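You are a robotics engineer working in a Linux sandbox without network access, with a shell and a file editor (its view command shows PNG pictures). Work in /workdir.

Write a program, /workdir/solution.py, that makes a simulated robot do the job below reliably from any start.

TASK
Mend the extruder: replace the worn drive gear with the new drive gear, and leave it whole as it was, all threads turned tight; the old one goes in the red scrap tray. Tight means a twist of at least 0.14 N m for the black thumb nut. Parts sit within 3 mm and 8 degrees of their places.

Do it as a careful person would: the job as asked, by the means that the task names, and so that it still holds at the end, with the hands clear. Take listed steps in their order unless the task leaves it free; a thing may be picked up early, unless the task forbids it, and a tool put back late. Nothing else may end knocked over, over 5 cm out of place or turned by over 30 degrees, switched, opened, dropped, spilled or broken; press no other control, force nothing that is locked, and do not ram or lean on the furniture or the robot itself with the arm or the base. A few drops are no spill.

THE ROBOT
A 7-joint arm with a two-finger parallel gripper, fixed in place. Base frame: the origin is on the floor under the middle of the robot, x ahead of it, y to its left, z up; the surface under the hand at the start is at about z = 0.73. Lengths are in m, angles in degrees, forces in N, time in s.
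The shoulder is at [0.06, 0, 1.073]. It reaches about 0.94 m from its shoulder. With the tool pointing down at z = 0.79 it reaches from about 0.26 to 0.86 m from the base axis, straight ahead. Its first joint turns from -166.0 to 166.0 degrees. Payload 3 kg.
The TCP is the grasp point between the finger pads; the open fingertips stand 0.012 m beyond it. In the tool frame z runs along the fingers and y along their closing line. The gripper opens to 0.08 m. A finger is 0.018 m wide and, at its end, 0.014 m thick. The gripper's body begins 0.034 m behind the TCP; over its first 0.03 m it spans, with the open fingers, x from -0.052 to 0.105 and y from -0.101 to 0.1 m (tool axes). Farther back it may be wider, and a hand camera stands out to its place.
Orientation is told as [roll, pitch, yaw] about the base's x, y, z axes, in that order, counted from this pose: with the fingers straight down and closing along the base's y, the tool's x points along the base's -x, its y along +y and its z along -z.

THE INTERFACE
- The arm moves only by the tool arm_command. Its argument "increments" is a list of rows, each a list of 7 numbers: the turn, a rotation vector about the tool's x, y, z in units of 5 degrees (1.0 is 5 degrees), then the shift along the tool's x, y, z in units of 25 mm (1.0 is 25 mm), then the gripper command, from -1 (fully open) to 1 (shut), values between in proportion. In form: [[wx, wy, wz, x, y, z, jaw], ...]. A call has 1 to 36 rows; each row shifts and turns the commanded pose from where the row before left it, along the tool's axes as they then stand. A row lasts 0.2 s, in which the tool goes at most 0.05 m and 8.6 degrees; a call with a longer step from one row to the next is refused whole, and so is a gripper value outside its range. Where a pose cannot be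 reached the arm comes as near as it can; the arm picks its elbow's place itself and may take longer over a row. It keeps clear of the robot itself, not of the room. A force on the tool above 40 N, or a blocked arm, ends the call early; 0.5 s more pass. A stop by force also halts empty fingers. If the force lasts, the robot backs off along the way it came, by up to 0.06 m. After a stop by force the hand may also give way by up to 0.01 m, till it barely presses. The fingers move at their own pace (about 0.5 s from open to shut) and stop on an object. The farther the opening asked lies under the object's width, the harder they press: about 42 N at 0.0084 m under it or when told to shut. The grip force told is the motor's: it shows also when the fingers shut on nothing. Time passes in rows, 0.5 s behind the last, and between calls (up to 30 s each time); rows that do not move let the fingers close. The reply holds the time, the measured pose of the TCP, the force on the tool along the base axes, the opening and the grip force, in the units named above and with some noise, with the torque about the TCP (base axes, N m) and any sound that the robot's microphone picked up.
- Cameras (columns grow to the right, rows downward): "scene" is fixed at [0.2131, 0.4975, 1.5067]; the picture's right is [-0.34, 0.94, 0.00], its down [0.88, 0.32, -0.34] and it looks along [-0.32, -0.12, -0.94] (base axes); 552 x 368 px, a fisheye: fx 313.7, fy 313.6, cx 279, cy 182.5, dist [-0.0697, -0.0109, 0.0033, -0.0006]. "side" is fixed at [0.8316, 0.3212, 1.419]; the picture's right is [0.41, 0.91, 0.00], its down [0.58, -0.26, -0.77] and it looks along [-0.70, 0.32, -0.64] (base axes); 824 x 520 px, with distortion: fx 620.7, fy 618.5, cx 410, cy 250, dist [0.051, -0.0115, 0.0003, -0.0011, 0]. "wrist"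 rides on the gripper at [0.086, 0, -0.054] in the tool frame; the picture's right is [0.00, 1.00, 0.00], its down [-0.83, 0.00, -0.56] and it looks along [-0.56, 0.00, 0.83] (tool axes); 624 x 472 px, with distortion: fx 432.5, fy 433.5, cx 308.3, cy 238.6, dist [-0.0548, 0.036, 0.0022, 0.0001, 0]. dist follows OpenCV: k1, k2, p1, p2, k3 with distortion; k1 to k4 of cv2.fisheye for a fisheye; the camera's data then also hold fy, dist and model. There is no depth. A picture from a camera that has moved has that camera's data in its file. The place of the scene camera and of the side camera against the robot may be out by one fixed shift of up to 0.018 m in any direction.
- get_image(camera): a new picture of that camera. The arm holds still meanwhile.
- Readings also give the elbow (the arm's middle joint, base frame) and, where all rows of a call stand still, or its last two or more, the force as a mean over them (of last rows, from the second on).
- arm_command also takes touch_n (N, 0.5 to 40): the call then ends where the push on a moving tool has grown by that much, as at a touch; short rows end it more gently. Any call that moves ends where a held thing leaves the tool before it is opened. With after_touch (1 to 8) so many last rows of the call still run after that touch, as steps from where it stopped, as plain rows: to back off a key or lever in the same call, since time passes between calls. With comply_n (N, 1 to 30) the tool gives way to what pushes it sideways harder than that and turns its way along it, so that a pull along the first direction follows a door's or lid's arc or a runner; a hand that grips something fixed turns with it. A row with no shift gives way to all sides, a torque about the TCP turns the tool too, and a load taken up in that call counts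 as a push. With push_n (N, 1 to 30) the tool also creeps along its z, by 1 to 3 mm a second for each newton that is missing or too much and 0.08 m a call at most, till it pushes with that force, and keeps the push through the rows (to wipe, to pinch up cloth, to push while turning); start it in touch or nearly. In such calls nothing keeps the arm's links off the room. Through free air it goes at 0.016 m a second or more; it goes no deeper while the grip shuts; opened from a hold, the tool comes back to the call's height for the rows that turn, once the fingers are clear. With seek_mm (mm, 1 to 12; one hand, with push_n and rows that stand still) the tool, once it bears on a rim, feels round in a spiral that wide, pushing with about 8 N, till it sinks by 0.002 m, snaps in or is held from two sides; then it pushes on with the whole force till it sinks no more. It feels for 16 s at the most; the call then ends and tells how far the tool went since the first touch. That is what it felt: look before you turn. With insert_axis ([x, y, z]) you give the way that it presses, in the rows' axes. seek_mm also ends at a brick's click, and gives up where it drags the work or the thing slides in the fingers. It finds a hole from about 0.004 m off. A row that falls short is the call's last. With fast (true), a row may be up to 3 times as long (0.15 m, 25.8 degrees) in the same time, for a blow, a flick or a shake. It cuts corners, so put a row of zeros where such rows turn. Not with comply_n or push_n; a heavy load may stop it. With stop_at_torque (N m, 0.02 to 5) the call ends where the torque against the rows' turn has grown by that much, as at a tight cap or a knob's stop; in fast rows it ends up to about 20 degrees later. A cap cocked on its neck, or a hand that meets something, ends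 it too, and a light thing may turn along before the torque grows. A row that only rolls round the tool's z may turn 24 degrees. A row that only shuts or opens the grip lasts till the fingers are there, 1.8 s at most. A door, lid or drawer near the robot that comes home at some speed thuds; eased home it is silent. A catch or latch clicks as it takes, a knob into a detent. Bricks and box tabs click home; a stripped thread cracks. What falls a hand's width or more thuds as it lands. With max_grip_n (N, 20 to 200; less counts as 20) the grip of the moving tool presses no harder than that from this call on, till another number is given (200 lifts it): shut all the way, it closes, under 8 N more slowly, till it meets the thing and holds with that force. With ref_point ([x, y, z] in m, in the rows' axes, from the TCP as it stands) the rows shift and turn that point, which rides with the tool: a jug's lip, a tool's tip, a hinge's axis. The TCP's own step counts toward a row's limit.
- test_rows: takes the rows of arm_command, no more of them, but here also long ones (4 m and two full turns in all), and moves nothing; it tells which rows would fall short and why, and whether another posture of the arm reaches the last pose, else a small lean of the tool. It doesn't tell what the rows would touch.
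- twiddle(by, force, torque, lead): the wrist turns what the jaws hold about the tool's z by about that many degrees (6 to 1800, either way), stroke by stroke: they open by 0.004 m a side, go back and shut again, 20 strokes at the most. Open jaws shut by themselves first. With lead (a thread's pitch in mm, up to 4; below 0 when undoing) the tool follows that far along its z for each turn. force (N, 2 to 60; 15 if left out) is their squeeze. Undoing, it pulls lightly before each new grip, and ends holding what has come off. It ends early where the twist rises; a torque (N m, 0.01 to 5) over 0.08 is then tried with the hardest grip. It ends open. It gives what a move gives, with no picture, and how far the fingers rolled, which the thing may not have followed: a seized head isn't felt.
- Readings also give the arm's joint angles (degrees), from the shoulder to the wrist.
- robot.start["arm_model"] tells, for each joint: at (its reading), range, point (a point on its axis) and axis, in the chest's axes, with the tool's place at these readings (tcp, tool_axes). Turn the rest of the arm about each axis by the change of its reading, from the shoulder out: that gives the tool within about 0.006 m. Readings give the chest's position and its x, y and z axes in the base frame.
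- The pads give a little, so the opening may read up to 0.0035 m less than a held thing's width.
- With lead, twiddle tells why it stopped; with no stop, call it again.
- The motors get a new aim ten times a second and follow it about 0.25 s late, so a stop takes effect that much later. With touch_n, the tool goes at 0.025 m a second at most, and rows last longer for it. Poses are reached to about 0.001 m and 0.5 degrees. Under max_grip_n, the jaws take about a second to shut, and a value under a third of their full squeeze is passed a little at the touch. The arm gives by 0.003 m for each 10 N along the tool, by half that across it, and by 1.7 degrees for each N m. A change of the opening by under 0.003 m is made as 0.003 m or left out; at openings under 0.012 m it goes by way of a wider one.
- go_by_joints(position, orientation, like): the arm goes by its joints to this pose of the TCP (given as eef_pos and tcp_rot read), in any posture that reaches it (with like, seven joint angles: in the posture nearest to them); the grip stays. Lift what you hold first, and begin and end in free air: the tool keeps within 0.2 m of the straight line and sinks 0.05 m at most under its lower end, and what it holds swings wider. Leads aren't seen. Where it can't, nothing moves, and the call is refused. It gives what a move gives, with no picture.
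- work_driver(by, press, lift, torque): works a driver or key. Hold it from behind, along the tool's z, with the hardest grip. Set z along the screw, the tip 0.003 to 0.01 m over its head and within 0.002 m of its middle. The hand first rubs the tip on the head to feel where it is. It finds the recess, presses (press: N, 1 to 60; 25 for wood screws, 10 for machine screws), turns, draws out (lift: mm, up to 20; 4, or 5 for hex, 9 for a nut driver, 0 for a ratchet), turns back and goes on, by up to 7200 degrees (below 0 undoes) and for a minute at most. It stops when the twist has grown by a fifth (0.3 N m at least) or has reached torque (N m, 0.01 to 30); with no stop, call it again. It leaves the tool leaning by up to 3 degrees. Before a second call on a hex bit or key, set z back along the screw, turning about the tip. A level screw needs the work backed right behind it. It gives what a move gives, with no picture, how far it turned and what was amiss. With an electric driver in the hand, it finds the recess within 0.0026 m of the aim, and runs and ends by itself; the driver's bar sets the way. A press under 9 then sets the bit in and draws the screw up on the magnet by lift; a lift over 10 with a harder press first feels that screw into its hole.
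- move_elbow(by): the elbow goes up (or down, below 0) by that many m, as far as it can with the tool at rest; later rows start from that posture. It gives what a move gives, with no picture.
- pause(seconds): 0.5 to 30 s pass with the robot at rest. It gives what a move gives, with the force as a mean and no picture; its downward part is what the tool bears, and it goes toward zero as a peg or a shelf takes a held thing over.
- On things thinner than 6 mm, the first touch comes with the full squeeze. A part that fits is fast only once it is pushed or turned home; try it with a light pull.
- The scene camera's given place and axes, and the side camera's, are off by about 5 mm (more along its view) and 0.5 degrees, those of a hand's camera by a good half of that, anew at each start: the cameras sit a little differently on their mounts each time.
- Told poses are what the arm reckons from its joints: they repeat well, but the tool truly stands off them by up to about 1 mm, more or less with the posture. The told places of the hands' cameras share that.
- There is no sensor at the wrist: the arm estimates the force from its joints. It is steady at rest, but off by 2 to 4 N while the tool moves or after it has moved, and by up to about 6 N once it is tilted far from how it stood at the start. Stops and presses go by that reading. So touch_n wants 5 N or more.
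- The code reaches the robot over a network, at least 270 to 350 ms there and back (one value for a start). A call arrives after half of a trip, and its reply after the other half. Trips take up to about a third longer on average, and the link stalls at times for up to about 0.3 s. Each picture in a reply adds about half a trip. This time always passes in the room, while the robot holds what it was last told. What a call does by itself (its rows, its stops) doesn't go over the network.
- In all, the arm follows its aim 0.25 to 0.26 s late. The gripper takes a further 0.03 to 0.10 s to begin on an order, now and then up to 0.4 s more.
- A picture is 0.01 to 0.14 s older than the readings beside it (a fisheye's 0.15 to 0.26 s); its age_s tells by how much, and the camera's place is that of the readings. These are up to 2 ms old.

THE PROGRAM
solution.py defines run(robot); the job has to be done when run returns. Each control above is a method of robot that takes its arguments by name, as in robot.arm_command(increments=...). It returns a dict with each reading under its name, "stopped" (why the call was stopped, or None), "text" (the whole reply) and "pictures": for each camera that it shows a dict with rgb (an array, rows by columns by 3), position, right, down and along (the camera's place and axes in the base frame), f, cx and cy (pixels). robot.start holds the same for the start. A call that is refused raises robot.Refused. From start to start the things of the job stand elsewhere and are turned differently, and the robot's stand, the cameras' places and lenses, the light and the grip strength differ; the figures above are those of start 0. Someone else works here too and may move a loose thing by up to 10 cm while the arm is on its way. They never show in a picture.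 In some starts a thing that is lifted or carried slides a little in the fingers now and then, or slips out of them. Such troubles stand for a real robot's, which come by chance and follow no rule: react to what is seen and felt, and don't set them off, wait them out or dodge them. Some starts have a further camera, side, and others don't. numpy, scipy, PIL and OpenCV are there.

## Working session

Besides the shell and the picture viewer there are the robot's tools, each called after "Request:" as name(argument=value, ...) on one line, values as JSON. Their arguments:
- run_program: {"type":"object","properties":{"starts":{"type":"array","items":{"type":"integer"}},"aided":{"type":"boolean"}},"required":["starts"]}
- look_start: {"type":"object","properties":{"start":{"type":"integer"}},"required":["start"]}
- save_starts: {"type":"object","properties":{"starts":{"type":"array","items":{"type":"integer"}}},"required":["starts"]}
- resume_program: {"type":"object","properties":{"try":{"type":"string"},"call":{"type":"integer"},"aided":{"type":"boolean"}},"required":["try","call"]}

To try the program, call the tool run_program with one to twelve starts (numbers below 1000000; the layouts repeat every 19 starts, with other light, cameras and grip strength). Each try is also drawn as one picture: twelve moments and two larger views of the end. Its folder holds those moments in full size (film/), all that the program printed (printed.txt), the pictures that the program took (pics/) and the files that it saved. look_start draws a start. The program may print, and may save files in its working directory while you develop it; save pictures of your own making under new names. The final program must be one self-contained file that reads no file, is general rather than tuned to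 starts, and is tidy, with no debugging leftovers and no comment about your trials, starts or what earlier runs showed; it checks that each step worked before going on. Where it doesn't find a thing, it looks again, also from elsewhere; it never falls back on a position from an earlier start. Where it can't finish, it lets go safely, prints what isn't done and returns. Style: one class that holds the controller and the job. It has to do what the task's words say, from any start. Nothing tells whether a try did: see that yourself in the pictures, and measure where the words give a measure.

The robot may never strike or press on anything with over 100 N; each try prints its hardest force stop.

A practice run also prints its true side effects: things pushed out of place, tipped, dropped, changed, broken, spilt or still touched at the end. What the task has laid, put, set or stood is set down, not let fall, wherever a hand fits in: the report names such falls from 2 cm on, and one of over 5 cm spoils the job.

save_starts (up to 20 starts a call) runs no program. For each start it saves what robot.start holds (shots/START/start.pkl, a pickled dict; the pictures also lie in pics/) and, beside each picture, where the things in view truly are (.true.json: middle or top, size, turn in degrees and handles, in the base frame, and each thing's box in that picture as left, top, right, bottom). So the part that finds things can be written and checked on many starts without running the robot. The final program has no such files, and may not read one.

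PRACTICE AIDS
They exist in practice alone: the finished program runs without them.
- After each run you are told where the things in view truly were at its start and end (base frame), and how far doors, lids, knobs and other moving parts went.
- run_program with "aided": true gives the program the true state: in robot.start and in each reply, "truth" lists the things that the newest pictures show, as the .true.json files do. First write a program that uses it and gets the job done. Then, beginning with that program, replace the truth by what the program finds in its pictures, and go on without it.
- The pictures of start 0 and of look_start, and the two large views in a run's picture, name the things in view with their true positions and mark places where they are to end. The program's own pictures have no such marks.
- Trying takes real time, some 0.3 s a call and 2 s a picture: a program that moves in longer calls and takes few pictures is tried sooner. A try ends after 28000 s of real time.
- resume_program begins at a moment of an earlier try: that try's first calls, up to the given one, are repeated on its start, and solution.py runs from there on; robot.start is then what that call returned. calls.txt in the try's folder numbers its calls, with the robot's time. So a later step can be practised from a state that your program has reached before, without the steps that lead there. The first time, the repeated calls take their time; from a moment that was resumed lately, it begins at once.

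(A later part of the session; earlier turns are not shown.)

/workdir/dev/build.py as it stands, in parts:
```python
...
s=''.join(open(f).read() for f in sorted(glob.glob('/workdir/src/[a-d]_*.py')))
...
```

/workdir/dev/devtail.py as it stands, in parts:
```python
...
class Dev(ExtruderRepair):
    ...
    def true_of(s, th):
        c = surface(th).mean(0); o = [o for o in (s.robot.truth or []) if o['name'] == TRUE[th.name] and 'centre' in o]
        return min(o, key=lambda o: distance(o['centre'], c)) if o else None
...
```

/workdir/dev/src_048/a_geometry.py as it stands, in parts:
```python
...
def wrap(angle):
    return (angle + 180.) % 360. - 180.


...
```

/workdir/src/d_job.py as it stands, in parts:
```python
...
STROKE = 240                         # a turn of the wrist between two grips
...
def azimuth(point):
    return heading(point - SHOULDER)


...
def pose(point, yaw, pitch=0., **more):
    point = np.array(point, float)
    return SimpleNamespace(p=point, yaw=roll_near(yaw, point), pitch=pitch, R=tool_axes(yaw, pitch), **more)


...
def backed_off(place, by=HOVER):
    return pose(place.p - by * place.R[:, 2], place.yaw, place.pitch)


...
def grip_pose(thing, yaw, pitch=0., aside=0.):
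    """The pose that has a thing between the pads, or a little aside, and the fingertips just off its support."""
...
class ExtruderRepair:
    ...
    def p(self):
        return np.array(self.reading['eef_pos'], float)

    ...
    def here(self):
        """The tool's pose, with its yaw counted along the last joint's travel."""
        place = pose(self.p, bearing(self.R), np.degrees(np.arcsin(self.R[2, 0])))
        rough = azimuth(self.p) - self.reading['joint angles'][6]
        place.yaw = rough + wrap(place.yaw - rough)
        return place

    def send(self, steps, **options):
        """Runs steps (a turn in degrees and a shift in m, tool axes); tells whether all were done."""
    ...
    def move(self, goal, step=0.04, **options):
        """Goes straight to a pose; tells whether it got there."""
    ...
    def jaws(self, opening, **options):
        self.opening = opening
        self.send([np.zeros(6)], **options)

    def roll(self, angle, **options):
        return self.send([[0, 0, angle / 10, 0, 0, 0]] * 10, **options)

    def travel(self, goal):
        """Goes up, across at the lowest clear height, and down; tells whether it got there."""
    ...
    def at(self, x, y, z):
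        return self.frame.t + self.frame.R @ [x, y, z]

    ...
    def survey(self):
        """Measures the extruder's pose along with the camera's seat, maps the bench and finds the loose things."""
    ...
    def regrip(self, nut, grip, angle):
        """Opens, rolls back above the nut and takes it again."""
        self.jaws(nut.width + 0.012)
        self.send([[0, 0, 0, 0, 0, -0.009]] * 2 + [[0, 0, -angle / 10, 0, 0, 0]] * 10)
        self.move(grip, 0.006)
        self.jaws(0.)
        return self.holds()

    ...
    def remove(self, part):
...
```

```bash
cd /workdir && grep -i -n "twid\|twist\|rolled\|torque" runs/00[2-9]*/printed.txt runs/01[0-2]*/printed.txt | cut -c1-220 | head -60; grep -n "twiddle" runs/00[2-9]*/solution.py runs/01[0-2]*/solution.py | cut -c1-200 | head -20
```

```text
runs/002_start0/printed.txt:34:wrist_torque: [0.23, 0.18, -0.05]
runs/003_start0/printed.txt:67:twiddle{'by': -360, 'force': 40, 'lead': -1.0} t 94.6 [0.3224, 0.6817, 0.8212] [0.0, 0.1, 169.2] F [-1.1, -2.0, -0.9] T [0.36, -0.05, 0.08] w 0.0311 0.0 j [50.0, 53.8, 25.6, 78.9, -25.9, 53
runs/003_start0/printed.txt:68:      ['mean force: [-0.93, -2.03, -0.81]', 'fingers rolled: -360.0', 'strokes: 4']
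runs/003_start0/printed.txt:71:twiddle{'by': -360, 'force': 20, 'lead': -1.0} t 130.5 [0.3215, 0.6821, 0.8222] [0.1, 0.3, 169.5] F [-1.0, -0.5, 0.5] T [0.19, 0.09, 0.13] w 0.0315 0.1 j [49.1, 54.1, 27.0, 78.9, -27.6, 53.
runs/003_start0/printed.txt:72:      ['mean force: [-0.99, -0.47, 0.43]', 'fingers rolled: -360.0', 'strokes: 4']
runs/004_start0/printed.txt:1:twiddle{'by': -1800, 'force': 20, 'lead': -1.0} t 193.8 [0.3217, 0.6821, 0.825] [0.7, 0.6, -79.7] F [-2.2, -0.7, -1.4] T [0.18, -0.13, -0.06] w 0.0313 0.0 j7 -189.6 
runs/004_start0/printed.txt:2:      ['mean force: [-2.2, -0.55, -1.57]', 'fingers rolled: -830.0', 'strokes: 6']
runs/004_start0/printed.txt:3:{'stopped': None, 'text': 'time: 193.8\neef_pos: [0.3217, 0.6821, 0.825]\ntcp_rot: [0.7, 0.6, -79.7]\nft_force: [-2.2, -0.7, -1.4]\nmean force: [-2.2, -0.55, -1.57]\nwrist_torque: [0.18, -0.
runs/005_start0/printed.txt:2:twiddle{'by': -360, 'force': 20, 'lead': -0.8} t 233.8 [0.3227, 0.6818, 0.8245] [0.0, 0.1, 169.6] F [-0.2, -0.9, 0.2] T [0.13, 0.19, 0.04] w 0.0309 0.1 j7 -86.5 
runs/005_start0/printed.txt:3:      ['mean force: [-0.26, -0.87, 0.16]', 'fingers rolled: -360.0', 'strokes: 4']
runs/005_start0/printed.txt:5:twiddle{'by': -360, 'force': 20, 'lead': -0.8} t 256.7 [0.3222, 0.6814, 0.8309] [0.2, -0.2, -80.4] F [-0.1, -1.7, -1.4] T [0.21, 0.12, -0.12] w 0.0189 19.7 j7 -189.4 it has come off its thre
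runs/005_start0/printed.txt:6:      ['fingers rolled: -290.0', 'strokes: 3', 'stopped: it has come off its thread and is still held']
runs/005_start0/printed.txt:13:wrist_torque: [0.21, 0.12, -0.12]
runs/005_start0/printed.txt:20:fingers rolled: -290.0
runs/006_start0/printed.txt:25:twiddle{'by': -1800, 'force': 20, 'lead': -0.8} t 355.3 [0.2455, 0.6967, 0.8214] [0.0, 0.2, -70.9] F [-2.2, -1.0, -1.2] T [0.14, -0.01, -0.01] w 0.0315 0.1 j7 -191.2 
runs/006_start0/printed.txt:26:      ['mean force: [-2.22, -0.97, -1.18]', 'fingers rolled: -840.0', 'strokes: 6']
runs/006_start0/printed.txt:27:twiddle{'by': -1800, 'force': 20, 'lead': -0.8} t 425.5 [0.2456, 0.6966, 0.8232] [0.0, -0.7, -70.6] F [-0.8, -0.1, -0.8] T [0.1, 0.06, -0.11] w 0.0315 0.1 j7 -191.6 
runs/006_start0/printed.txt:28:      ['mean force: [-0.97, -0.24, -0.83]', 'fingers rolled: -900.0', 'strokes: 6']
runs/006_start0/printed.txt:29:twiddle{'by': -1800, 'force': 20, 'lead': -0.8} t 455.4 [0.2459, 0.697, 0.8295] [-0.1, -0.7, -70.6] F [-0.6, -0.9, 0.0] T [0.25, 0.05, -0.1] w 0.0195 20.2 j7 -191.8 it has come off its thre
runs/006_start0/printed.txt:30:      ['fingers rolled: -360.0', 'strokes: 3', 'stopped: it has come off its thread and is still held']
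runs/007_start0/printed.txt:51:twiddle{'by': 1800, 'force': 20, 'lead': 0.8, 'torque': 0.2} t 727.5 [0.3224, 0.6816, 0.8212] [0.2, 0.6, -42.3] F [-0.9, -1.1, -0.2] T [0.33, -0.09, -0.09] w 0.0302 0.0 j7 108.9 
runs/007_start0/printed.txt:52:      ['mean force: [-0.99, -1.1, -0.13]', 'fingers rolled: 1110.0', 'strokes: 7']
runs/007_start0/printed.txt:54:twiddle{'by': 1800, 'force': 20, 'lead': 0.8, 'torque': 0.2} t 797.6 [0.322, 0.6818, 0.8186] [0.6, 0.4, -42.4] F [0.3, -2.0, -0.5] T [0.35, 0.19, -0.04] w 0.0304 0.0 j7 109.2 
runs/007_start0/printed.txt:55:      ['mean force: [0.35, -1.97, -0.46]', 'fingers rolled: 1080.0', 'strokes: 7']
runs/007_start0/printed.txt:57:twiddle{'by': 1800, 'force': 20, 'lead': 0.8, 'torque': 0.2} t 821.7 [0.3219, 0.6819, 0.8186] [-0.2, -0.4, 146.2] F [0.9, -1.1, -0.1] T [0.19, 0.19, -0.05] w 0.0313 0.1 j7 -62.6 the twist a
runs/007_start0/printed.txt:58:      ['mean force: [0.92, -1.16, -0.02]', 'fingers rolled: 42.0', 'strokes: 2', 'stopped: the twist at the wrist rose to the torque asked for']
runs/007_start0/printed.txt:65:wrist_torque: [0.19, 0.19, -0.05]
runs/007_start0/printed.txt:72:fingers rolled: 42.0
runs/007_start0/printed.txt:74:stopped: the twist at the wrist rose to the torque asked for
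runs/009_start0/printed.txt:3:turn 36 36 {'stop_at_torque': 0.05} yaw 146.1 Tz -0.01 F [0.2, -2.7, 0.1] w 0.0313  [] [-87.0]
runs/009_start0/printed.txt:5:turn 36 36 {'stop_at_torque': 0.08} yaw 179.7 Tz 0.16 F [0.0, -2.0, 0.5] w 0.0313 stopped in row 3: th [] [-87.0]
runs/009_start0/printed.txt:7:turn 36 36 {'stop_at_torque': 0.1} yaw 171.4 Tz 0.09 F [-1.1, -1.0, -0.8] w 0.0313 stopped in row 12: t [] [-87.0]
runs/009_start0/printed.txt:9:turn 36 36 {'stop_at_torque': 0.14} yaw 146.0 Tz 0.02 F [-1.1, -1.3, 0.1] w 0.0313  [] [-87.0]
runs/009_start0/printed.txt:11:turn 36 36 {'stop_at_torque': 0.2} yaw 146.2 Tz 0.02 F [0.5, -0.1, 0.0] w 0.0313  [] [-87.0]
runs/009_start0/printed.txt:14:turn 54 36 {'stop_at_torque': 0.1} yaw 168.1 Tz 0.02 F [1.3, -3.3, 0.6] w 0.0189 stopped in row 3: th [] [-70.0]
runs/009_start0/printed.txt:18:turn 54 36 {'stop_at_torque': 0.14} yaw 160.8 Tz 0.04 F [0.0, -3.5, 1.2] w 0.0189 stopped in row 9: th [] [-55.0]
runs/009_start0/printed.txt:22:turn 54 36 {'stop_at_torque': 0.2} yaw 155.1 Tz 0.13 F [-0.5, -2.0, -1.0] w 0.0187 stopped in row 11: t [] [-46.0]
runs/009_start0/printed.txt:26:turn 54 36 {'stop_at_torque': 0.25} yaw 117.3 Tz -0.03 F [0.0, -0.7, 0.5] w 0.0189  [] [-75.0]
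runs/009_start0/printed.txt:30:turn 54 36 {'stop_at_torque': 0.3} yaw 126.1 Tz -0.09 F [0.2, -0.8, -1.2] w 0.0189 stopped in row 32: t [] [-84.0]
runs/009_start0/printed.txt:34:turn 54 36 {'stop_at_torque': 0.35} yaw 151.5 Tz -0.03 F [-0.7, -2.7, 0.4] w 0.0189 stopped in row 14: t [] [-85.0]
runs/009_start0/printed.txt:38:turn 54 36 {'stop_at_torque': 0.4} yaw 117.5 Tz 0.19 F [0.0, -2.2, 0.1] w 0.0189  [] [-93.0]
runs/009_start0/printed.txt:42:turn 54 36 {'stop_at_torque': 0.5} yaw 117.4 Tz 0.09 F [-0.1, -1.9, 0.2] w 0.0189  [] [-93.0]
runs/009_start0/printed.txt:46:turn 54 36 {'stop_at_torque': 0.14} yaw 162.3 Tz 0.02 F [0.0, -3.6, 0.0] w 0.0189 stopped in row 7: th [] [-77.0]
runs/009_start0/printed.txt:50:turn 54 36 {'stop_at_torque': 0.2} yaw 128.4 Tz -0.17 F [-1.7, -0.1, -0.2] w 0.0189 stopped in row 30: t [] [-82.0]
runs/009_start0/printed.txt:54:turn 54 36 {'stop_at_torque': 0.25} yaw 155.3 Tz -0.07 F [0.0, -3.0, -0.3] w 0.0189 stopped in row 12: t [] [-80.0]
runs/009_start0/printed.txt:58:turn 54 36 {'stop_at_torque': 0.3} yaw 125.8 Tz 0.03 F [0.3, -1.8, -1.5] w 0.0189 stopped in row 31: t [] [-84.0]
runs/009_start0/printed.txt:62:turn 54 36 {'stop_at_torque': 0.35} yaw 140.5 Tz -0.03 F [0.1, -0.9, -0.9] w 0.0189 stopped in row 22: t [] [-92.0]
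runs/009_start0/printed.txt:66:twiddle{'by': 200, 'force': 20, 'lead': 0.8, 'torque': 0.14} t 1044.2 [0.3212, 0.682, 0.8205] [0.1, 0.0, 164.5] F [-0.3, -1.8, -2.9] T [0.24, 0.07, -0.08] w 0.03 0.1 j7 -80.6 the twist at t
runs/009_start0/printed.txt:67:      ['mean force: [-0.16, -1.82, -2.76]', 'fingers rolled: 12.0', 'strokes: 2', 'stopped: the twist at the wrist rose to the torque asked for']
runs/009_start0/printed.txt:71:twiddle{'by': 200, 'force': 20, 'lead': 0.8, 'torque': 0.2} t 1058.7 [0.3223, 0.6814, 0.8199] [0.1, -0.1, -13.9] F [0.1, -1.3, -1.2] T [0.26, 0.03, -0.07] w 0.0311 0.0 j7 82.1 
runs/009_start0/printed.txt:72:      ['mean force: [-0.12, -0.91, -1.31]', 'fingers rolled: 200.0', 'strokes: 2']
runs/009_start0/printed.txt:76:twiddle{'by': 200, 'force': 20, 'lead': 0.8, 'torque': 0.3} t 1077.9 [0.3225, 0.6816, 0.82] [0.0, 0.0, -14.3] F [-0.9, -1.4, -1.5] T [0.34, -0.05, 0.07] w 0.0311 0.0 j7 82.7 
runs/009_start0/printed.txt:77:      ['mean force: [-1.04, -1.4, -1.42]', 'fingers rolled: 200.0', 'strokes: 2']
runs/009_start0/printed.txt:81:twiddle{'by': 200, 'force': 20, 'lead': 0.8, 'torque': 0.5} t 1095.1 [0.321, 0.6814, 0.8198] [0.1, 0.1, -13.6] F [0.4, -2.1, -1.6] T [0.29, 0.15, -0.07] w 0.0311 0.1 j7 82.3 
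runs/009_start0/printed.txt:82:      ['mean force: [0.13, -1.39, -1.39]', 'fingers rolled: 200.0', 'strokes: 2']
runs/003_start0/solution.py:96:    b.do('twiddle',by=-360,force=40,lead=-1.0)
runs/003_start0/solution.py:98:    b.do('twiddle',by=-360,force=20,lead=-1.0)
runs/004_start0/solution.py:58:    b.do('twiddle',by=-1800,force=20,lead=-1.0)
runs/005_start0/solution.py:61:        b.do('twiddle',by=-360,force=20,lead=-0.8)
runs/006_start0/solution.py:88:        b.do('twiddle',by=-1800,force=20,lead=-0.8)
runs/007_start0/solution.py:94:        b.do('twiddle',by=1800,force=20,lead=0.8,torque=0.2)
runs/009_start0/solution.py:73:        b.do('twiddle',by=200,force=20,lead=0.8,torque=X); print('  nut',yawof())
```

```bash
cd /workdir && ls runs/048_start2003/film | head -30; ls runs/043_start120/pics | tail -5; tail -12 runs/043_start120/printed.txt | cut -c1-200; cat dev/h_nat.py | head -60; ls dev
```

```text
00_0s.png
01_41s.png
02_69s.png
03_107s.png
04_158s.png
05_200s.png
06_279s.png
07_349s.png
08_484s.png
09_668s.png
10_744s.png
11_848s.png
483_wrist.png
487_wrist.json
487_wrist.png
489_wrist.json
489_wrist.png
The extruder is mended and the worn gear is in the scrap tray.
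time 830 calls 439 pictures 41 cpu 15
_search=Dev.search
def search(s,th):
    was=np.round((waist(th)-s.frame.t)@s.frame.R*1000).astype(int).tolist() if th.t.any() else ''
    try: _search(s,th)
    finally:
        o=s.true_of(th)
        print('%.0f'%s.reading['time'],th.name[:6],'slipped' if th.fallen else 'sought',was,'->',th.state,np.round((waist(th)-s.frame.t)@s.frame.R*1000).astype(int).tolist(),'tilt %.0f'%np.degrees(np.arccos(np.clip(th.R[2,2],-1,1))),
              '(true %.0f err %.0f)'%(o['tilt'],1000*distance(surface(th).mean(0),o['centre'])) if o else '(unseen)')
Dev.search=search
Dev.note=Dev.log
a.png
aid1.py
b.png
base.py
box.pkl
build.py
c.png
cases.pkl
data.py
devtail.py
e1.py
e2.py
e3.py
e4.py
e5.py
e6.py
e7.py
e8.py
e9.py
ed.py
final_048.py
final_051.py
final_fallback_030.py
geo0.py
h_drop.py
h_mast.py
h_nat.py
h_poses.py
h_resume.py
h_torque.py
h_way.py
hyp.pkl
mont.py
rep.py
resume.txt
show.py
src_030
src_040
src_048
t1.py
t10.py
t11.py
t12.py
t13.py
t14.py
t15.py
t16.py
t17.py
t18.py
t19.py
t2.py
t20.py
t21.py
t22.py
t23.py
t24.py
t3.py
t4.py
t5.py
t6.py
t7.py
t8.py
t9.py
truth.py
vis.py
```

```bash
cd /workdir && cat dev/h_torque.py; cat dev/devtail.py | head -80; cat > solution.py <<'EOF'
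def run(robot):
    r = robot.arm_command(increments=[[0, 0, 0, 0, 0, 0, 1]])
    r = robot.arm_command(increments=[[0, 0, 0, 0, 0, 0, 1]] * 3)
    print('grip', r['grip_force'])
EOF
```

```text
_roll=Dev.roll
def _nutyaw(s):
    o=s.true_of(s.held) if s.held else None
    return o and (o['yaw'],o['centre'][2])
def roll(s,angle,**k):
    if 'max_grip_n' not in k: return _roll(s,angle,**k)
    X=(0.24,0.3)[s.held is s.nuts[1]]; y0=s.here.yaw; ok=_roll(s,angle,stop_at_torque=X,**k); gone=y0-s.here.yaw
    if not ok: _roll(s,angle-gone)
    s.trips=getattr(s,'trips',[])+['-' if ok else '%.0f'%gone]
    if len(s.trips)==10: s.note('TRIPS',X,*s.trips,'grip',s.reading['grip_force']); s.trips=[]
    return True
Dev.roll=roll
_unscrew=Dev.unscrew
def unscrew(s,nut):
    if not getattr(s,'tested',0):
        s.tested=1; y=s.here; s.robot.get_image(camera='wrist'); a=_nutyaw(s)
        s.jaws(0.031); s.roll(-100); s.jaws(0.,max_grip_n=45); _roll(s,100); s.robot.get_image(camera='wrist')
        s.note('OVERTIGHTEN',a,_nutyaw(s),s.reading['grip_force'])
    return _unscrew(s,nut)
Dev.unscrew=unscrew

# ================================================================ DEV HARNESS
import pickle, traceback, time, functools
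TRUE = {'feed knob': 'feed knob', 'first thumb nut': 'black thumb nut', 'second thumb nut': 'black thumb nut', 'cover': 'extruder cover',
        'worn gear': 'worn drive gear', 'new gear': 'new drive gear', 'scrap tray': 'red scrap tray'}
LOG = open('log.txt', 'w')
def brief(x):
    if isinstance(x, SimpleNamespace):
        if hasattr(x, 'name'): return x.name
        if hasattr(x, 'yaw'): return 'pose(%s y%.0f p%.0f%s)' % (np.round(x.p, 4).tolist(), x.yaw, x.pitch, ' room %.4f' % x.room if hasattr(x, 'room') else '')
        return 'view'
    if isinstance(x, (tuple, list)): return '(' + ', '.join(map(brief, x)) + ')'
    if isinstance(x, (float, np.floating)): return '%.4f' % x
    if isinstance(x, np.ndarray): return str(np.round(x, 3).tolist())
    return str(x)
class Proxy:
    def __init__(s, robot): s.r = robot; s.start = robot.start; s.Refused = robot.Refused; s.job = None; s.calls = 0; s.truth = robot.start.get('truth')
    def __getattr__(s, name):
        def call(**k):
            r = getattr(s.r, name)(**k); s.calls += 1; s.last = r
            if r.get('truth'): s.truth = r['truth']
            heard = [x[:110] for x in r['text'].split('\n') if 'heard' in x or 'reach' in x]
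            if 'push_n' in k: s.job.log('   push', r['eef_pos'], r['ft_force'])
            if 'its limit' in (r.get('stopped') or ''): print('FORCE', r['time'], s.job.stack[-2:], [x for x in k if x != 'increments'], r['stopped'][:70])
            if heard or r.get('stopped') and ('touch_n' not in k or 'its limit' in r['stopped']): s.job.log('   ~', heard, (r.get('stopped') or '')[:150], r['eef_pos'], 'F', r['ft_force'], 'w', r['gripper_width'])
            return r
        return call
class Dev(ExtruderRepair):
    depth = 0; n = 0; stack = []
    def log(s, *a):
        print('%6.1f #%d' % (s.reading['time'], s.robot.calls), ' ' * s.depth + ' '.join(map(str, a)), file=LOG, flush=True)
    def note(s, *a):
        s.log(*a); print('%.0f' % s.reading['time'], *a)
    def true_of(s, th):
        c = surface(th).mean(0); o = [o for o in (s.robot.truth or []) if o['name'] == TRUE[th.name] and 'centre' in o]
        return min(o, key=lambda o: distance(o['centre'], c)) if o else None
    def tell(s, th):
        cl = th.cloud; c = th.t + th.R @ ((cl.min(0) + cl.max(0)) / 2); o = s.true_of(th)
        t = '%s %s %s tilt %.0f yaw %.0f' % (th.name, th.state, np.round(c, 4).tolist(), np.degrees(np.arccos(np.clip(th.R[2, 2], -1, 1))), wrap(bearing(th.R)))
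        return t + (' | true err %s tilt %s yaw %s' % (np.round((c - o['centre']) * 1000, 1).tolist(), o['tilt'], o['yaw']) if o else '')
    def picture(s):
        r = s.robot.get_image(camera='wrist'); pic = r['pictures']['wrist']; s.others()
        state = {k: v for k, v in vars(s).items() if k not in ('robot', 'reading', 'cells', 'surroundings', 'bare', 'bench')}
        state.update(bench=np.packbits(s.bench), origin=None if s.cells is None else s.cells[0, 0].copy())
        tag = '-'.join(s.stack[-3:])
        pickle.dump(dict(tag=tag, pic=pic, p=s.p, R=s.R, truth=r.get('truth'), state=state), open('v%03d_%s.pkl' % (s.n, tag), 'wb'))
        s.log('picture', s.n); s.n += 1
        return make_view(pic, s.fix)
    def track(s, view, th):
        super().track(view, th)
        if th.state == 'lost' or s.stack[-1] in ('put', 'pick_up') and distance(th.t, s.p) < 0.08: s.log('track', s.tell(th))
    def inspect(s, th):
        super().inspect(th); s.log('seen', s.tell(th))
    def discover(s, view, th):
        super().discover(view, th)
        if th.state != 'lost': s.log('found', s.tell(th))
    def holds(s):
        h = s.held; w = s.reading['gripper_width']; r = super().holds()
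        if h and not r: s.note('LOST FROM JAWS', h.name, w, s.stack[-1])
        return r
def traced(name):
    f = getattr(Dev, name)
    def g(s, *a, **k):
        s.log('>', name, *map(brief, a)); s.depth += 1; s.stack.append(name)
        try: r = f(s, *a, **k)
        finally: s.depth -= 1; s.stack.pop()
        th = [x for x in a if isinstance(x, SimpleNamespace) and hasattr(x, 'name')]
        if r is not None or name in ('search',): s.log('<', name, brief(r), s.tell(th[0]) if th and name in ('search', 'check_stud', 'grasp') else '')
        return r
    setattr(Dev, name, g)
#HOOKS
for _n in 'survey glance find_extruder feel_knob remove discard install take_off pick_up plan_grip drag lay_flat grasp park put scrap mount screw unscrew comes_free touch_down check_stud search inspect discover_on_extruder check withdraw'.split(): traced(_n)
def run(robot):
    proxy = Proxy(robot); job = proxy.job = Dev(proxy); t0 = time.process_time()
    try: job.run()
    except Exception: print(traceback.format_exc()[-1500:])
    print('time %.0f calls %d pictures %d cpu %.0f' % (job.reading['time'], proxy.calls, job.n, time.process_time() - t0))
```

```bash
cd /workdir && for f in runs/0{14,15,16,17,19,20,25,26,27,28,29,31,32,33}_*/printed.txt; do grep -H "TRIPS\|OVERTIGHT" $f | cut -c6-200; done | sed 's/\/printed.txt//' | head -50
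```

```text
017_start32:80 OVERTIGHTEN (-3.0, 0.813) (-32.0, 0.813) 48.0
017_start32:565 TRIPS 0.3 - - - - - 179 - - 15 - grip 48.2
017_start33:98 OVERTIGHTEN (-8.0, 0.813) (-38.0, 0.813) 44.5
017_start33:624 TRIPS 0.3 42 - - - - - - - 5 - grip 44.3
017_start34:85 OVERTIGHTEN (-5.0, 0.813) (-34.0, 0.813) 43.9
017_start34:617 TRIPS 0.3 - - - - - - - 236 11 - grip 43.7
017_start36:90 OVERTIGHTEN (-4.0, 0.813) (-30.0, 0.813) 42.3
017_start36:618 TRIPS 0.3 - - 17 - - - - - 10 - grip 41.5
017_start39:91 OVERTIGHTEN (-9.0, 0.813) (-37.0, 0.813) 49.1
017_start39:704 TRIPS 0.3 - - - - - - - - 7 - grip 49.1
017_start40:84 OVERTIGHTEN (10.0, 0.813) (-17.0, 0.813) 43.8
017_start42:107 OVERTIGHTEN (-99.0, 0.813) (-126.0, 0.813) 42.3
017_start42:687 TRIPS 0.3 - - - - - - - - 18 - grip 42.0
017_start46:84 OVERTIGHTEN (1.0, 0.813) (-26.0, 0.813) 41.9
017_start48:98 OVERTIGHTEN (-101.0, 0.813) (-129.0, 0.813) 45.7
017_start48:616 TRIPS 0.3 - 72 109 - 18 65 - 239 7 - grip 45.5
017_start49:97 OVERTIGHTEN (-93.0, 0.813) (-119.0, 0.813) 39.0
017_start56:94 OVERTIGHTEN (-35.0, 0.813) (-61.0, 0.813) 41.9
```

```bash
cd /workdir && cat dev/build.py; cat > dev/h_tight.py <<'EOF'
def _run(s):
    s.survey(); s.remove(s.knob)
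    for n, nut in enumerate(s.nuts):
        s.jaws(0.031)
        grip = grip_pose(nut, azimuth(nut.t) + 170)
        above = pose([*grip.p[:2], s.at(0, 0, 0.125)[2]], grip.yaw)
        s.travel(above)
        def yaw():
            s.robot.get_image(camera='wrist'); o = s.true_of(nut); return o['yaw']
        y0 = yaw(); out = []
        def again():
            s.jaws(0.031); s.move(backed_off(s.here, 0.02), 0.01); s.move(backed_off(grip, 0.02)); s.move(grip, 0.006)
        s.move(grip, 0.006)
        if n == 0:
            for limit in (0.12, 0.14, 0.16, 0.18, 0.2):
                s.reading = s.robot.twiddle(by=120, torque=limit, lead=0.8); s.aim = s.p, s.R
                out.append('tw%.2f %s/%s:%.0f' % (limit, 'T' if s.reading['stopped'] else '-', s.reading.get('fingers rolled'), wrap(y0 - yaw())))
                again()
        for rows, step in ((10, 24), (10, 24), (10, 24), (30, 8), (36, 3), (10, 24)):
            s.jaws(0., max_grip_n=200); f = s.reading['grip_force']
            s.send([[0, 0, step, 0, 0, 0]] * rows)
            a = wrap(y0 - yaw()); again()
            out.append('%dx%d:%.0f/%.0f' % (rows, step, a, wrap(y0 - yaw())))
        print('nut', n, 'grip', f, *out)
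Dev.run = _run
EOF
python dev/build.py dev h_tight; tail -c 1500 solution.py | head -5
```

```text
import sys,glob
s=''.join(open(f).read() for f in sorted(glob.glob('/workdir/src/[a-d]_*.py')))
if len(sys.argv)>1 and sys.argv[1]!='final':
    t=open('/workdir/dev/devtail.py').read()
    t=t.replace('#HOOKS',''.join(open('/workdir/dev/'+h+'.py').read() for h in sys.argv[2:]))
    s+=t
compile(s,'solution.py','exec'); open('/workdir/solution.py','w').write(s); print(len(s.split('\n')),'lines')
1595 lines
(nut); return o['yaw']
        y0 = yaw(); out = []
        def again():
            s.jaws(0.031); s.move(backed_off(s.here, 0.02), 0.01); s.move(backed_off(grip, 0.02)); s.move(grip, 0.006)
        s.move(grip, 0.006)
```

Request:
run_program(starts=[49,39,36,33], aided=true)

```text
start 49: the program ran to its end; ended at 417 s after 179 calls; force stops 0; side effects: none; picture: runs/054_start49/film.png
truly, at the start (base frame, m): new drive gear middle [0.476, -0.282, 0.739], turned 52.0 degrees; extruder cover middle [0.582, -0.298, 0.801], turned -93.0 degrees; black thumb nut middle [0.584, -0.259, 0.813], turned -93.0 degrees; black thumb nut middle [0.58, -0.337, 0.813], turned -93.0 degrees; feed knob middle [0.582, -0.298, 0.817], turned -93.0 degrees; worn drive gear middle [0.582, -0.298, 0.786], turned -93.0 degrees; red scrap tray top [0.579, -0.416, 0.734], turned 29.0 degrees; red scrap tray middle [0.579, -0.416, 0.742], turned 29.0 degrees
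truly, at the end (base frame, m): new drive gear middle [0.476, -0.282, 0.739], turned 52.0 degrees; extruder cover middle [0.582, -0.298, 0.801], turned -93.0 degrees; black thumb nut middle [0.584, -0.259, 0.813], turned -126.0 degrees; black thumb nut middle [0.58, -0.337, 0.813], turned -128.0 degrees; feed knob middle [0.506, -0.214, 0.739], turned 177.0 degrees; worn drive gear middle [0.582, -0.298, 0.786], turned -93.0 degrees; red scrap tray top [0.579, -0.416, 0.734], turned 29.0 degrees; red scrap tray middle [0.579, -0.416, 0.742], turned 29.0 degrees; extruder leaflet middle [0.8, -0.304, 0.863], turned -86.0 degrees; blue fuse middle [0.553, 0.067, 0.749], turned -93.0 degrees; grey relay middle [0.602, 0.091, 0.753], turned -93.0 degrees; fuse holder middle [0.606, 0.091, 0.738], turned -93.0 degrees; green terminal plug middle [0.656, 0.088, 0.748], turned -93.0 degrees
nut 0 grip 38.9 tw0.12 T/1.0:6 tw0.14 T/2.0:5 tw0.16 T/2.0:2 tw0.18 -/120.0:8 tw0.20 -/120.0:9 10x24:28/28 10x24:29/29 10x24:30/30 30x8:31/31 36x3:33/33 10x24:34/34
nut 1 grip 38.8 10x24:29/29 10x24:30/30 10x24:31/31 30x8:33/33 36x3:34/34 10x24:35/35
time 416 calls 179 pictures 11 cpu 7

start 39: the program ran to its end; ended at 423 s after 174 calls; force stops 0; side effects: none; picture: runs/054_start39/film.png
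truly, at the start (base frame, m): new drive gear middle [0.232, 0.69, 0.739], turned 121.0 degrees; extruder cover middle [0.319, 0.723, 0.801], turned -9.0 degrees; black thumb nut middle [0.281, 0.729, 0.813], turned -9.0 degrees; black thumb nut middle [0.358, 0.717, 0.813], turned -9.0 degrees; feed knob middle [0.319, 0.723, 0.817], turned -9.0 degrees; worn drive gear middle [0.319, 0.723, 0.786], turned -9.0 degrees; red scrap tray top [0.424, 0.743, 0.734], turned -133.0 degrees
truly, at the end (base frame, m): new drive gear middle [0.232, 0.69, 0.739], turned 121.0 degrees; extruder cover middle [0.319, 0.723, 0.801], turned -9.0 degrees; black thumb nut middle [0.281, 0.729, 0.813], turned -47.0 degrees; black thumb nut middle [0.358, 0.717, 0.813], turned -47.0 degrees; feed knob middle [0.304, 0.624, 0.739], turned -99.0 degrees; worn drive gear middle [0.319, 0.723, 0.786], turned -9.0 degrees; red scrap tray top [0.424, 0.743, 0.734], turned -133.0 degrees; red scrap tray middle [0.424, 0.743, 0.742], turned -133.0 degrees; extruder leaflet middle [0.325, 0.937, 0.863], turned -9.0 degrees; blue fuse middle [-0.048, 0.734, 0.749], turned -9.0 degrees; grey relay middle [-0.066, 0.785, 0.753], turned -9.0 degrees; fuse holder middle [-0.065, 0.789, 0.738], turned -9.0 degrees; green terminal plug middle [-0.058, 0.838, 0.748], turned -9.0 degrees
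nut 0 grip 49.0 tw0.12 T/56.0:4 tw0.14 T/16.0:4 tw0.16 -/120.0:6 tw0.18 -/120.0:6 tw0.20 -/120.0:7 10x24:33/33 10x24:34/34 10x24:34/34 30x8:36/36 36x3:38/38 10x24:38/38
nut 1 grip 48.4 10x24:33/33 10x24:34/34 10x24:35/35 30x8:36/36 36x3:38/38 10x24:38/38
time 422 calls 174 pictures 10 cpu 5

start 36: the program ran to its end; ended at 424 s after 178 calls; force stops 0; side effects: none; picture: runs/054_start36/film.png
truly, at the start (base frame, m): new drive gear middle [0.237, 0.756, 0.739], turned 105.0 degrees; extruder cover middle [0.323, 0.694, 0.801], turned -4.0 degrees; black thumb nut middle [0.284, 0.697, 0.813], turned -4.0 degrees; black thumb nut middle [0.362, 0.692, 0.813], turned -4.0 degrees; feed knob middle [0.323, 0.694, 0.817], turned -4.0 degrees; worn drive gear middle [0.323, 0.694, 0.786], turned -4.0 degrees; red scrap tray top [0.372, 0.601, 0.734], turned -51.0 degrees; blue fuse middle [-0.043, 0.67, 0.749], turned -4.0 degrees; red scrap tray middle [0.372, 0.601, 0.742], turned -51.0 degrees; grey relay middle [-0.066, 0.72, 0.753], turned -4.0 degrees; fuse holder middle [-0.066, 0.724, 0.738], turned -4.0 degrees; green terminal plug middle [-0.063, 0.773, 0.748], turned -4.0 degrees
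truly, at the end (base frame, m): new drive gear middle [0.237, 0.756, 0.739], turned 105.0 degrees; extruder cover middle [0.323, 0.694, 0.801], turned -4.0 degrees; black thumb nut middle [0.284, 0.697, 0.813], turned -40.0 degrees; black thumb nut middle [0.362, 0.692, 0.813], turned -38.0 degrees; feed knob middle [0.237, 0.605, 0.739], turned -104.0 degrees; worn drive gear middle [0.323, 0.694, 0.786], turned -4.0 degrees; red scrap tray top [0.372, 0.601, 0.734], turned -51.0 degrees; red scrap tray middle [0.372, 0.601, 0.742], turned -51.0 degrees; extruder leaflet middle [0.41, 0.923, 0.863], turned -3.0 degrees; grey relay middle [-0.066, 0.72, 0.753], turned -4.0 degrees; fuse holder middle [-0.066, 0.724, 0.738], turned -4.0 degrees; green terminal plug middle [-0.063, 0.773, 0.748], turned -4.0 degrees
63 LOST FROM JAWS feed knob 0.0 park
nut 0 grip 41.8 tw0.12 T/2.0:-2 tw0.14 T/2.0:2 tw0.16 T/2.0:6 tw0.18 -/120.0:9 tw0.20 -/120.0:10 10x24:30/30 10x24:30/30 10x24:32/32 30x8:34/34 36x3:35/35 10x24:36/36
nut 1 grip 42.0 10x24:30/30 10x24:30/30 10x24:31/31 30x8:32/32 36x3:34/34 10x24:34/34
time 423 calls 178 pictures 11 cpu 8

start 33: the program ran to its end; ended at 417 s after 178 calls; force stops 0; side effects: none; picture: runs/054_start33/film.png
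truly, at the start (base frame, m): new drive gear middle [0.317, 0.65, 0.739], turned -140.0 degrees; extruder cover middle [0.24, 0.746, 0.801], turned -8.0 degrees; black thumb nut middle [0.202, 0.752, 0.813], turned -8.0 degrees; black thumb nut middle [0.279, 0.74, 0.813], turned -8.0 degrees; feed knob middle [0.24, 0.746, 0.817], turned -8.0 degrees; worn drive gear middle [0.24, 0.746, 0.786], turned -8.0 degrees; red scrap tray top [0.371, 0.722, 0.734], turned 160.0 degrees
truly, at the end (base frame, m): new drive gear middle [0.317, 0.65, 0.739], turned -140.0 degrees; extruder cover middle [0.24, 0.746, 0.801], turned -8.0 degrees; black thumb nut middle [0.202, 0.752, 0.813], turned -49.0 degrees; black thumb nut middle [0.279, 0.74, 0.813], turned -49.0 degrees; feed knob middle [0.169, 0.676, 0.739], turned -99.0 degrees; worn drive gear middle [0.24, 0.746, 0.786], turned -8.0 degrees; red scrap tray top [0.371, 0.722, 0.734], turned 160.0 degrees; red scrap tray middle [0.371, 0.722, 0.742], turned 160.0 degrees; extruder leaflet middle [0.228, 0.944, 0.863], turned -12.0 degrees; blue fuse middle [-0.127, 0.753, 0.749], turned -8.0 degrees; grey relay middle [-0.145, 0.805, 0.753], turned -8.0 degrees; fuse holder middle [-0.145, 0.808, 0.738], turned -8.0 degrees; green terminal plug middle [-0.137, 0.858, 0.748], turned -8.0 degrees
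nut 0 grip 43.6 tw0.12 T/2.0:1 tw0.14 T/2.0:2 tw0.16 T/22.0:9 tw0.18 T/34.0:9 tw0.20 T/60.0:10 10x24:34/34 10x24:36/36 10x24:37/37 30x8:39/39 36x3:41/41 10x24:41/41
nut 1 grip 43.9 10x24:35/35 10x24:36/36 10x24:37/37 30x8:39/39 36x3:41/41 10x24:41/41
time 416 calls 178 pictures 11 cpu 9
```

```bash
cd /workdir && python - <<'EOF'
import glob
for f in sorted(glob.glob('runs/04[38]_*/calls.txt')):
    n=0; out=[]
    for l in open(f):
        if 'get_image' in l:
            if n>45: out.append(n)
            n=0
        else: n+=1
    print(f.split('/')[1], out)
EOF
```

```text
043_start119 [57, 53, 68, 67]
043_start120 [52, 53, 70, 68]
043_start121 [52, 60, 65, 66]
043_start122 [54, 52, 74, 69]
043_start123 [53, 52, 65, 67]
043_start124 [52, 54, 69, 67]
043_start125 [54, 54, 69, 65]
043_start126 [52, 54, 65, 67]
043_start127 [54, 52, 72, 68]
043_start128 [54, 52, 69, 68]
043_start129 [54, 54, 66, 66]
043_start130 [54, 52, 67, 68]
048_start2002 [54, 52, 66, 66]
048_start2003 [52, 52, 69, 67]
048_start2004 [52, 54, 66, 67]
048_start2005 [52, 52, 66, 66]
048_start2006 [54, 52, 66, 98]
048_start2007 [52, 54, 65, 83]
048_start2008 [52, 52, 67, 67]
048_start2009 [52, 54, 69, 66]
048_start2010 [52, 53, 66, 67]
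048_start2011 [53, 54, 67, 67]
048_start2012 [52, 54, 66, 69]
048_start2013 [54, 54, 66, 67]
```

```bash
cd /workdir && cat > dev/h_tight.py <<'EOF'
def _run(s):
    s.survey(); s.remove(s.knob)
    for n, nut in enumerate(s.nuts):
        s.jaws(0.031)
        grip = grip_pose(nut, azimuth(nut.t) + 170)
        above = pose([*grip.p[:2], s.at(0, 0, 0.125)[2]], grip.yaw)
        s.travel(above); s.move(grip, 0.006); s.held = nut; s.jaws(0., max_grip_n=45); s.roll(STROKE)
        out = {0.15: '', 0.2: ''}
        for limit in (0.15, 0.2) * 8:
            s.regrip(nut, grip, STROKE)
            out[limit] += '-' if s.roll(STROKE / 3, stop_at_torque=limit, max_grip_n=45) else 'T'
            s.roll(s.here.yaw - grip.yaw + STROKE, max_grip_n=45)
        print('nut', n, 'grip', s.reading['grip_force'], out, end=' ')
        back = pose(grip.p, grip.yaw - STROKE)
        s.jaws(0., max_grip_n=200)
        def yaw():
            s.robot.get_image(camera='wrist'); o = s.true_of(nut); return o['yaw']
        ys = [yaw()]
        for _ in range(3):
            s.roll(-STROKE); ys.append(yaw()); s.regrip(nut, back, -STROKE)
        s.roll(-STROKE); ys.append(yaw())
        free = ''
        for _ in range(8):
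            free += '-' if s.roll(STROKE / 3, stop_at_torque=0.15, max_grip_n=45) else 'T'
            s.roll(s.here.yaw - grip.yaw); s.jaws(0.031); s.jaws(0.)
        print('undo', ys, 'free', free)
Dev.run = _run
EOF
python dev/build.py dev h_tight
```

```text
1597 lines
```

Request:
run_program(starts=[2006,2007,49,48], aided=true)

```text
start 2006: the program ran to its end; ended at 85 s after 48 calls; force stops 0; side effects: ext nut0 is still touched; picture: runs/055_start2006/film.png
truly, at the start (base frame, m): new drive gear middle [0.476, -0.281, 0.739], turned 52.0 degrees; extruder cover middle [0.582, -0.298, 0.801], turned -93.0 degrees; black thumb nut middle [0.584, -0.259, 0.813], turned -93.0 degrees; black thumb nut middle [0.58, -0.337, 0.813], turned -93.0 degrees; feed knob middle [0.582, -0.298, 0.817], turned -93.0 degrees; worn drive gear middle [0.582, -0.298, 0.786], turned -93.0 degrees; red scrap tray top [0.579, -0.416, 0.734], turned 29.0 degrees; blue fuse middle [0.553, 0.068, 0.749], turned -93.0 degrees; red fuse middle [0.555, 0.12, 0.749], turned -93.0 degrees; grey relay middle [0.602, 0.091, 0.753], turned -93.0 degrees
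truly, at the end (base frame, m): new drive gear middle [0.476, -0.281, 0.739], turned 52.0 degrees; extruder cover middle [0.582, -0.298, 0.801], turned -93.0 degrees; black thumb nut middle [0.584, -0.259, 0.813], turned -119.0 degrees; black thumb nut middle [0.58, -0.337, 0.813], turned -93.0 degrees; feed knob middle [0.505, -0.214, 0.739], turned 177.0 degrees; worn drive gear middle [0.582, -0.298, 0.786], turned -93.0 degrees; red scrap tray top [0.579, -0.416, 0.734], turned 29.0 degrees; red scrap tray middle [0.579, -0.416, 0.742], turned 29.0 degrees; extruder leaflet middle [0.8, -0.304, 0.863], turned -86.0 degrees; blue fuse middle [0.553, 0.068, 0.749], turned -93.0 degrees; grey relay middle [0.602, 0.091, 0.753], turned -93.0 degrees; fuse holder middle [0.606, 0.091, 0.738], turned -93.0 degrees; green terminal plug middle [0.656, 0.089, 0.748], turned -93.0 degrees; red fuse middle [0.555, 0.12, 0.749], turned -93.0 degrees
Traceback (most recent call last):
  File "solution.py", line 1594, in run
    try: job.run()
         ~~~~~~~^^
  File "solution.py", line 1572, in _run
    s.regrip(nut, grip, STROKE)
    ~~~~~~~~^^^^^^^^^^^^^^^^^^^
  File "solution.py", line 1329, in regrip
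    return self.holds()
           ~~~~~~~~~~^^
  File "solution.py", line 1550, in holds
    h = s.held; w = s.reading['gripper_width']; r = super().holds()
                                                    ~~~~~~~~~~~~~^^
  File "solution.py", line 1042, in holds
    if self.slipped:
       ^^^^^^^^^^^^
  File "solution.py", line 601, in slipped
    return self.held is not None and self.width < self.held.grip.least
                                                  ^^^^^^^^^^^^^^
AttributeError: 'types.SimpleNamespace' object has no attribute 'grip'

time 84 calls 48 pictures 9 cpu 5

start 2007: the program ran to its end; ended at 99 s after 52 calls; force stops 0; side effects: ext nut0 is still touched; picture: runs/055_start2007/film.png
truly, at the start (base frame, m): new drive gear middle [0.14, 0.634, 0.739], turned 70.0 degrees; extruder cover middle [0.228, 0.615, 0.801], turned -8.0 degrees; black thumb nut middle [0.189, 0.621, 0.813], turned -8.0 degrees; black thumb nut middle [0.266, 0.61, 0.813], turned -8.0 degrees; feed knob middle [0.228, 0.615, 0.817], turned -8.0 degrees; worn drive gear middle [0.228, 0.615, 0.786], turned -8.0 degrees; red scrap tray top [0.279, 0.529, 0.734], turned -174.0 degrees; red scrap tray middle [0.279, 0.529, 0.742], turned -174.0 degrees
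truly, at the end (base frame, m): new drive gear middle [0.14, 0.634, 0.739], turned 70.0 degrees; extruder cover middle [0.228, 0.615, 0.801], turned -8.0 degrees; black thumb nut middle [0.189, 0.621, 0.813], turned -38.0 degrees; black thumb nut middle [0.266, 0.61, 0.813], turned -8.0 degrees; feed knob middle [0.157, 0.543, 0.739], turned -98.0 degrees; worn drive gear middle [0.228, 0.615, 0.786], turned -8.0 degrees; red scrap tray top [0.279, 0.529, 0.734], turned -174.0 degrees; red scrap tray middle [0.279, 0.529, 0.742], turned -174.0 degrees; extruder leaflet middle [0.243, 0.79, 0.863], turned -4.0 degrees; grey relay middle [-0.158, 0.67, 0.753], turned -8.0 degrees; fuse holder middle [-0.158, 0.674, 0.738], turned -8.0 degrees; green terminal plug middle [-0.151, 0.724, 0.748], turned -8.0 degrees
Traceback (most recent call last):
  File "solution.py", line 1594, in run
    try: job.run()
         ~~~~~~~^^
  File "solution.py", line 1572, in _run
    s.regrip(nut, grip, STROKE)
    ~~~~~~~~^^^^^^^^^^^^^^^^^^^
  File "solution.py", line 1329, in regrip
    return self.holds()
           ~~~~~~~~~~^^
  File "solution.py", line 1550, in holds
    h = s.held; w = s.reading['gripper_width']; r = super().holds()
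                                                    ~~~~~~~~~~~~~^^
  File "solution.py", line 1042, in holds
    if self.slipped:
       ^^^^^^^^^^^^
  File "solution.py", line 601, in slipped
    return self.held is not None and self.width < self.held.grip.least
                                                  ^^^^^^^^^^^^^^
AttributeError: 'types.SimpleNamespace' object has no attribute 'grip'

time 99 calls 52 pictures 11 cpu 8

start 49: the program ran to its end; ended at 98 s after 52 calls; force stops 0; side effects: ext nut0 is still touched; picture: runs/055_start49/film.png
truly, at the start (base frame, m): new drive gear middle [0.476, -0.282, 0.739], turned 52.0 degrees; extruder cover middle [0.582, -0.298, 0.801], turned -93.0 degrees; black thumb nut middle [0.584, -0.259, 0.813], turned -93.0 degrees; black thumb nut middle [0.58, -0.337, 0.813], turned -93.0 degrees; feed knob middle [0.582, -0.298, 0.817], turned -93.0 degrees; worn drive gear middle [0.582, -0.298, 0.786], turned -93.0 degrees; red scrap tray top [0.579, -0.416, 0.734], turned 29.0 degrees; red scrap tray middle [0.579, -0.416, 0.742], turned 29.0 degrees
truly, at the end (base frame, m): new drive gear middle [0.476, -0.282, 0.739], turned 52.0 degrees; extruder cover middle [0.582, -0.298, 0.801], turned -93.0 degrees; black thumb nut middle [0.584, -0.259, 0.813], turned -122.0 degrees; black thumb nut middle [0.58, -0.337, 0.813], turned -93.0 degrees; feed knob middle [0.506, -0.214, 0.739], turned 177.0 degrees; worn drive gear middle [0.582, -0.298, 0.786], turned -93.0 degrees; red scrap tray top [0.579, -0.416, 0.734], turned 29.0 degrees; red scrap tray middle [0.579, -0.416, 0.742], turned 29.0 degrees; extruder leaflet middle [0.8, -0.304, 0.863], turned -86.0 degrees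; blue fuse middle [0.553, 0.067, 0.749], turned -93.0 degrees; grey relay middle [0.602, 0.091, 0.753], turned -93.0 degrees; fuse holder middle [0.606, 0.091, 0.738], turned -93.0 degrees; green terminal plug middle [0.656, 0.088, 0.748], turned -93.0 degrees; red fuse middle [0.555, 0.119, 0.749], turned -93.0 degrees
Traceback (most recent call last):
  File "solution.py", line 1594, in run
    try: job.run()
         ~~~~~~~^^
  File "solution.py", line 1572, in _run
    s.regrip(nut, grip, STROKE)
    ~~~~~~~~^^^^^^^^^^^^^^^^^^^
  File "solution.py", line 1329, in regrip
    return self.holds()
           ~~~~~~~~~~^^
  File "solution.py", line 1550, in holds
    h = s.held; w = s.reading['gripper_width']; r = super().holds()
                                                    ~~~~~~~~~~~~~^^
  File "solution.py", line 1042, in holds
    if self.slipped:
       ^^^^^^^^^^^^
  File "solution.py", line 601, in slipped
    return self.held is not None and self.width < self.held.grip.least
                                                  ^^^^^^^^^^^^^^
AttributeError: 'types.SimpleNamespace' object has no attribute 'grip'

time 98 calls 52 pictures 11 cpu 7

start 48: the program ran to its end; ended at 103 s after 53 calls; force stops 0; side effects: ext nut0 is still touched; picture: runs/055_start48/film.png
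truly, at the start (base frame, m): new drive gear middle [0.51, -0.18, 0.739], turned -119.0 degrees; extruder cover middle [0.534, -0.363, 0.801], turned -101.0 degrees; black thumb nut middle [0.541, -0.325, 0.813], turned -101.0 degrees; black thumb nut middle [0.526, -0.402, 0.813], turned -101.0 degrees; feed knob middle [0.534, -0.363, 0.817], turned -101.0 degrees; worn drive gear middle [0.534, -0.363, 0.786], turned -101.0 degrees; red scrap tray top [0.436, -0.329, 0.734], turned -179.0 degrees
truly, at the end (base frame, m): new drive gear middle [0.51, -0.18, 0.739], turned -119.0 degrees; extruder cover middle [0.534, -0.363, 0.801], turned -101.0 degrees; black thumb nut middle [0.541, -0.325, 0.813], turned -133.0 degrees; black thumb nut middle [0.526, -0.402, 0.813], turned -101.0 degrees; feed knob middle [0.44, -0.427, 0.739], turned 168.0 degrees; worn drive gear middle [0.534, -0.363, 0.786], turned -101.0 degrees; red scrap tray top [0.436, -0.329, 0.734], turned -179.0 degrees; red scrap tray middle [0.436, -0.329, 0.742], turned -179.0 degrees; extruder leaflet middle [0.743, -0.317, 0.863], turned -93.0 degrees; grey relay middle [0.609, 0.019, 0.753], turned -101.0 degrees; fuse holder middle [0.613, 0.018, 0.738], turned -101.0 degrees; green terminal plug middle [0.662, 0.009, 0.748], turned -101.0 degrees
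Traceback (most recent call last):
  File "solution.py", line 1594, in run
    try: job.run()
         ~~~~~~~^^
  File "solution.py", line 1572, in _run
    s.regrip(nut, grip, STROKE)
    ~~~~~~~~^^^^^^^^^^^^^^^^^^^
  File "solution.py", line 1329, in regrip
    return self.holds()
           ~~~~~~~~~~^^
  File "solution.py", line 1550, in holds
    h = s.held; w = s.reading['gripper_width']; r = super().holds()
                                                    ~~~~~~~~~~~~~^^
  File "solution.py", line 1042, in holds
    if self.slipped:
       ^^^^^^^^^^^^
  File "solution.py", line 601, in slipped
    return self.held is not None and self.width < self.held.grip.least
                                                  ^^^^^^^^^^^^^^
AttributeError: 'types.SimpleNamespace' object has no attribute 'grip'

time 102 calls 53 pictures 11 cpu 12
```

```bash
cd /workdir && sed -i 's/s.held = nut; /s.held = nut; nut.grip = SimpleNamespace(least=0.005); s.holds = lambda: True; /' dev/h_tight.py && python dev/build.py dev h_tight; grep -n "def holds" -A14 src/d_job.py
```

```text
1597 lines
579:    def holds(self):
580-        """Whether the part is still in the jaws; if it is not, it counts as lost."""
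581-        if self.slipped:
582-            part = self.held
583-            self.others()
584-            self.held, part.state, part.fallen = None, 'lost', True
585-            self.jaws(self.width + 0.011)
586-            self.move(backed_off(self.here, 0.03), 0.01)
587-        return self.held is not None
588-
589-    def grasp(self, part, grip):
590-        """Comes in along the fingers from nearby and shuts them on a part."""
591-        if not self.settle(backed_off(grip, 0.024)):
592-            return False
593-        if not any(self.move(grip, step, touch_n=8) for step in (0.005, 0.002)) and distance(self.p, grip.p) > 0.003:
```

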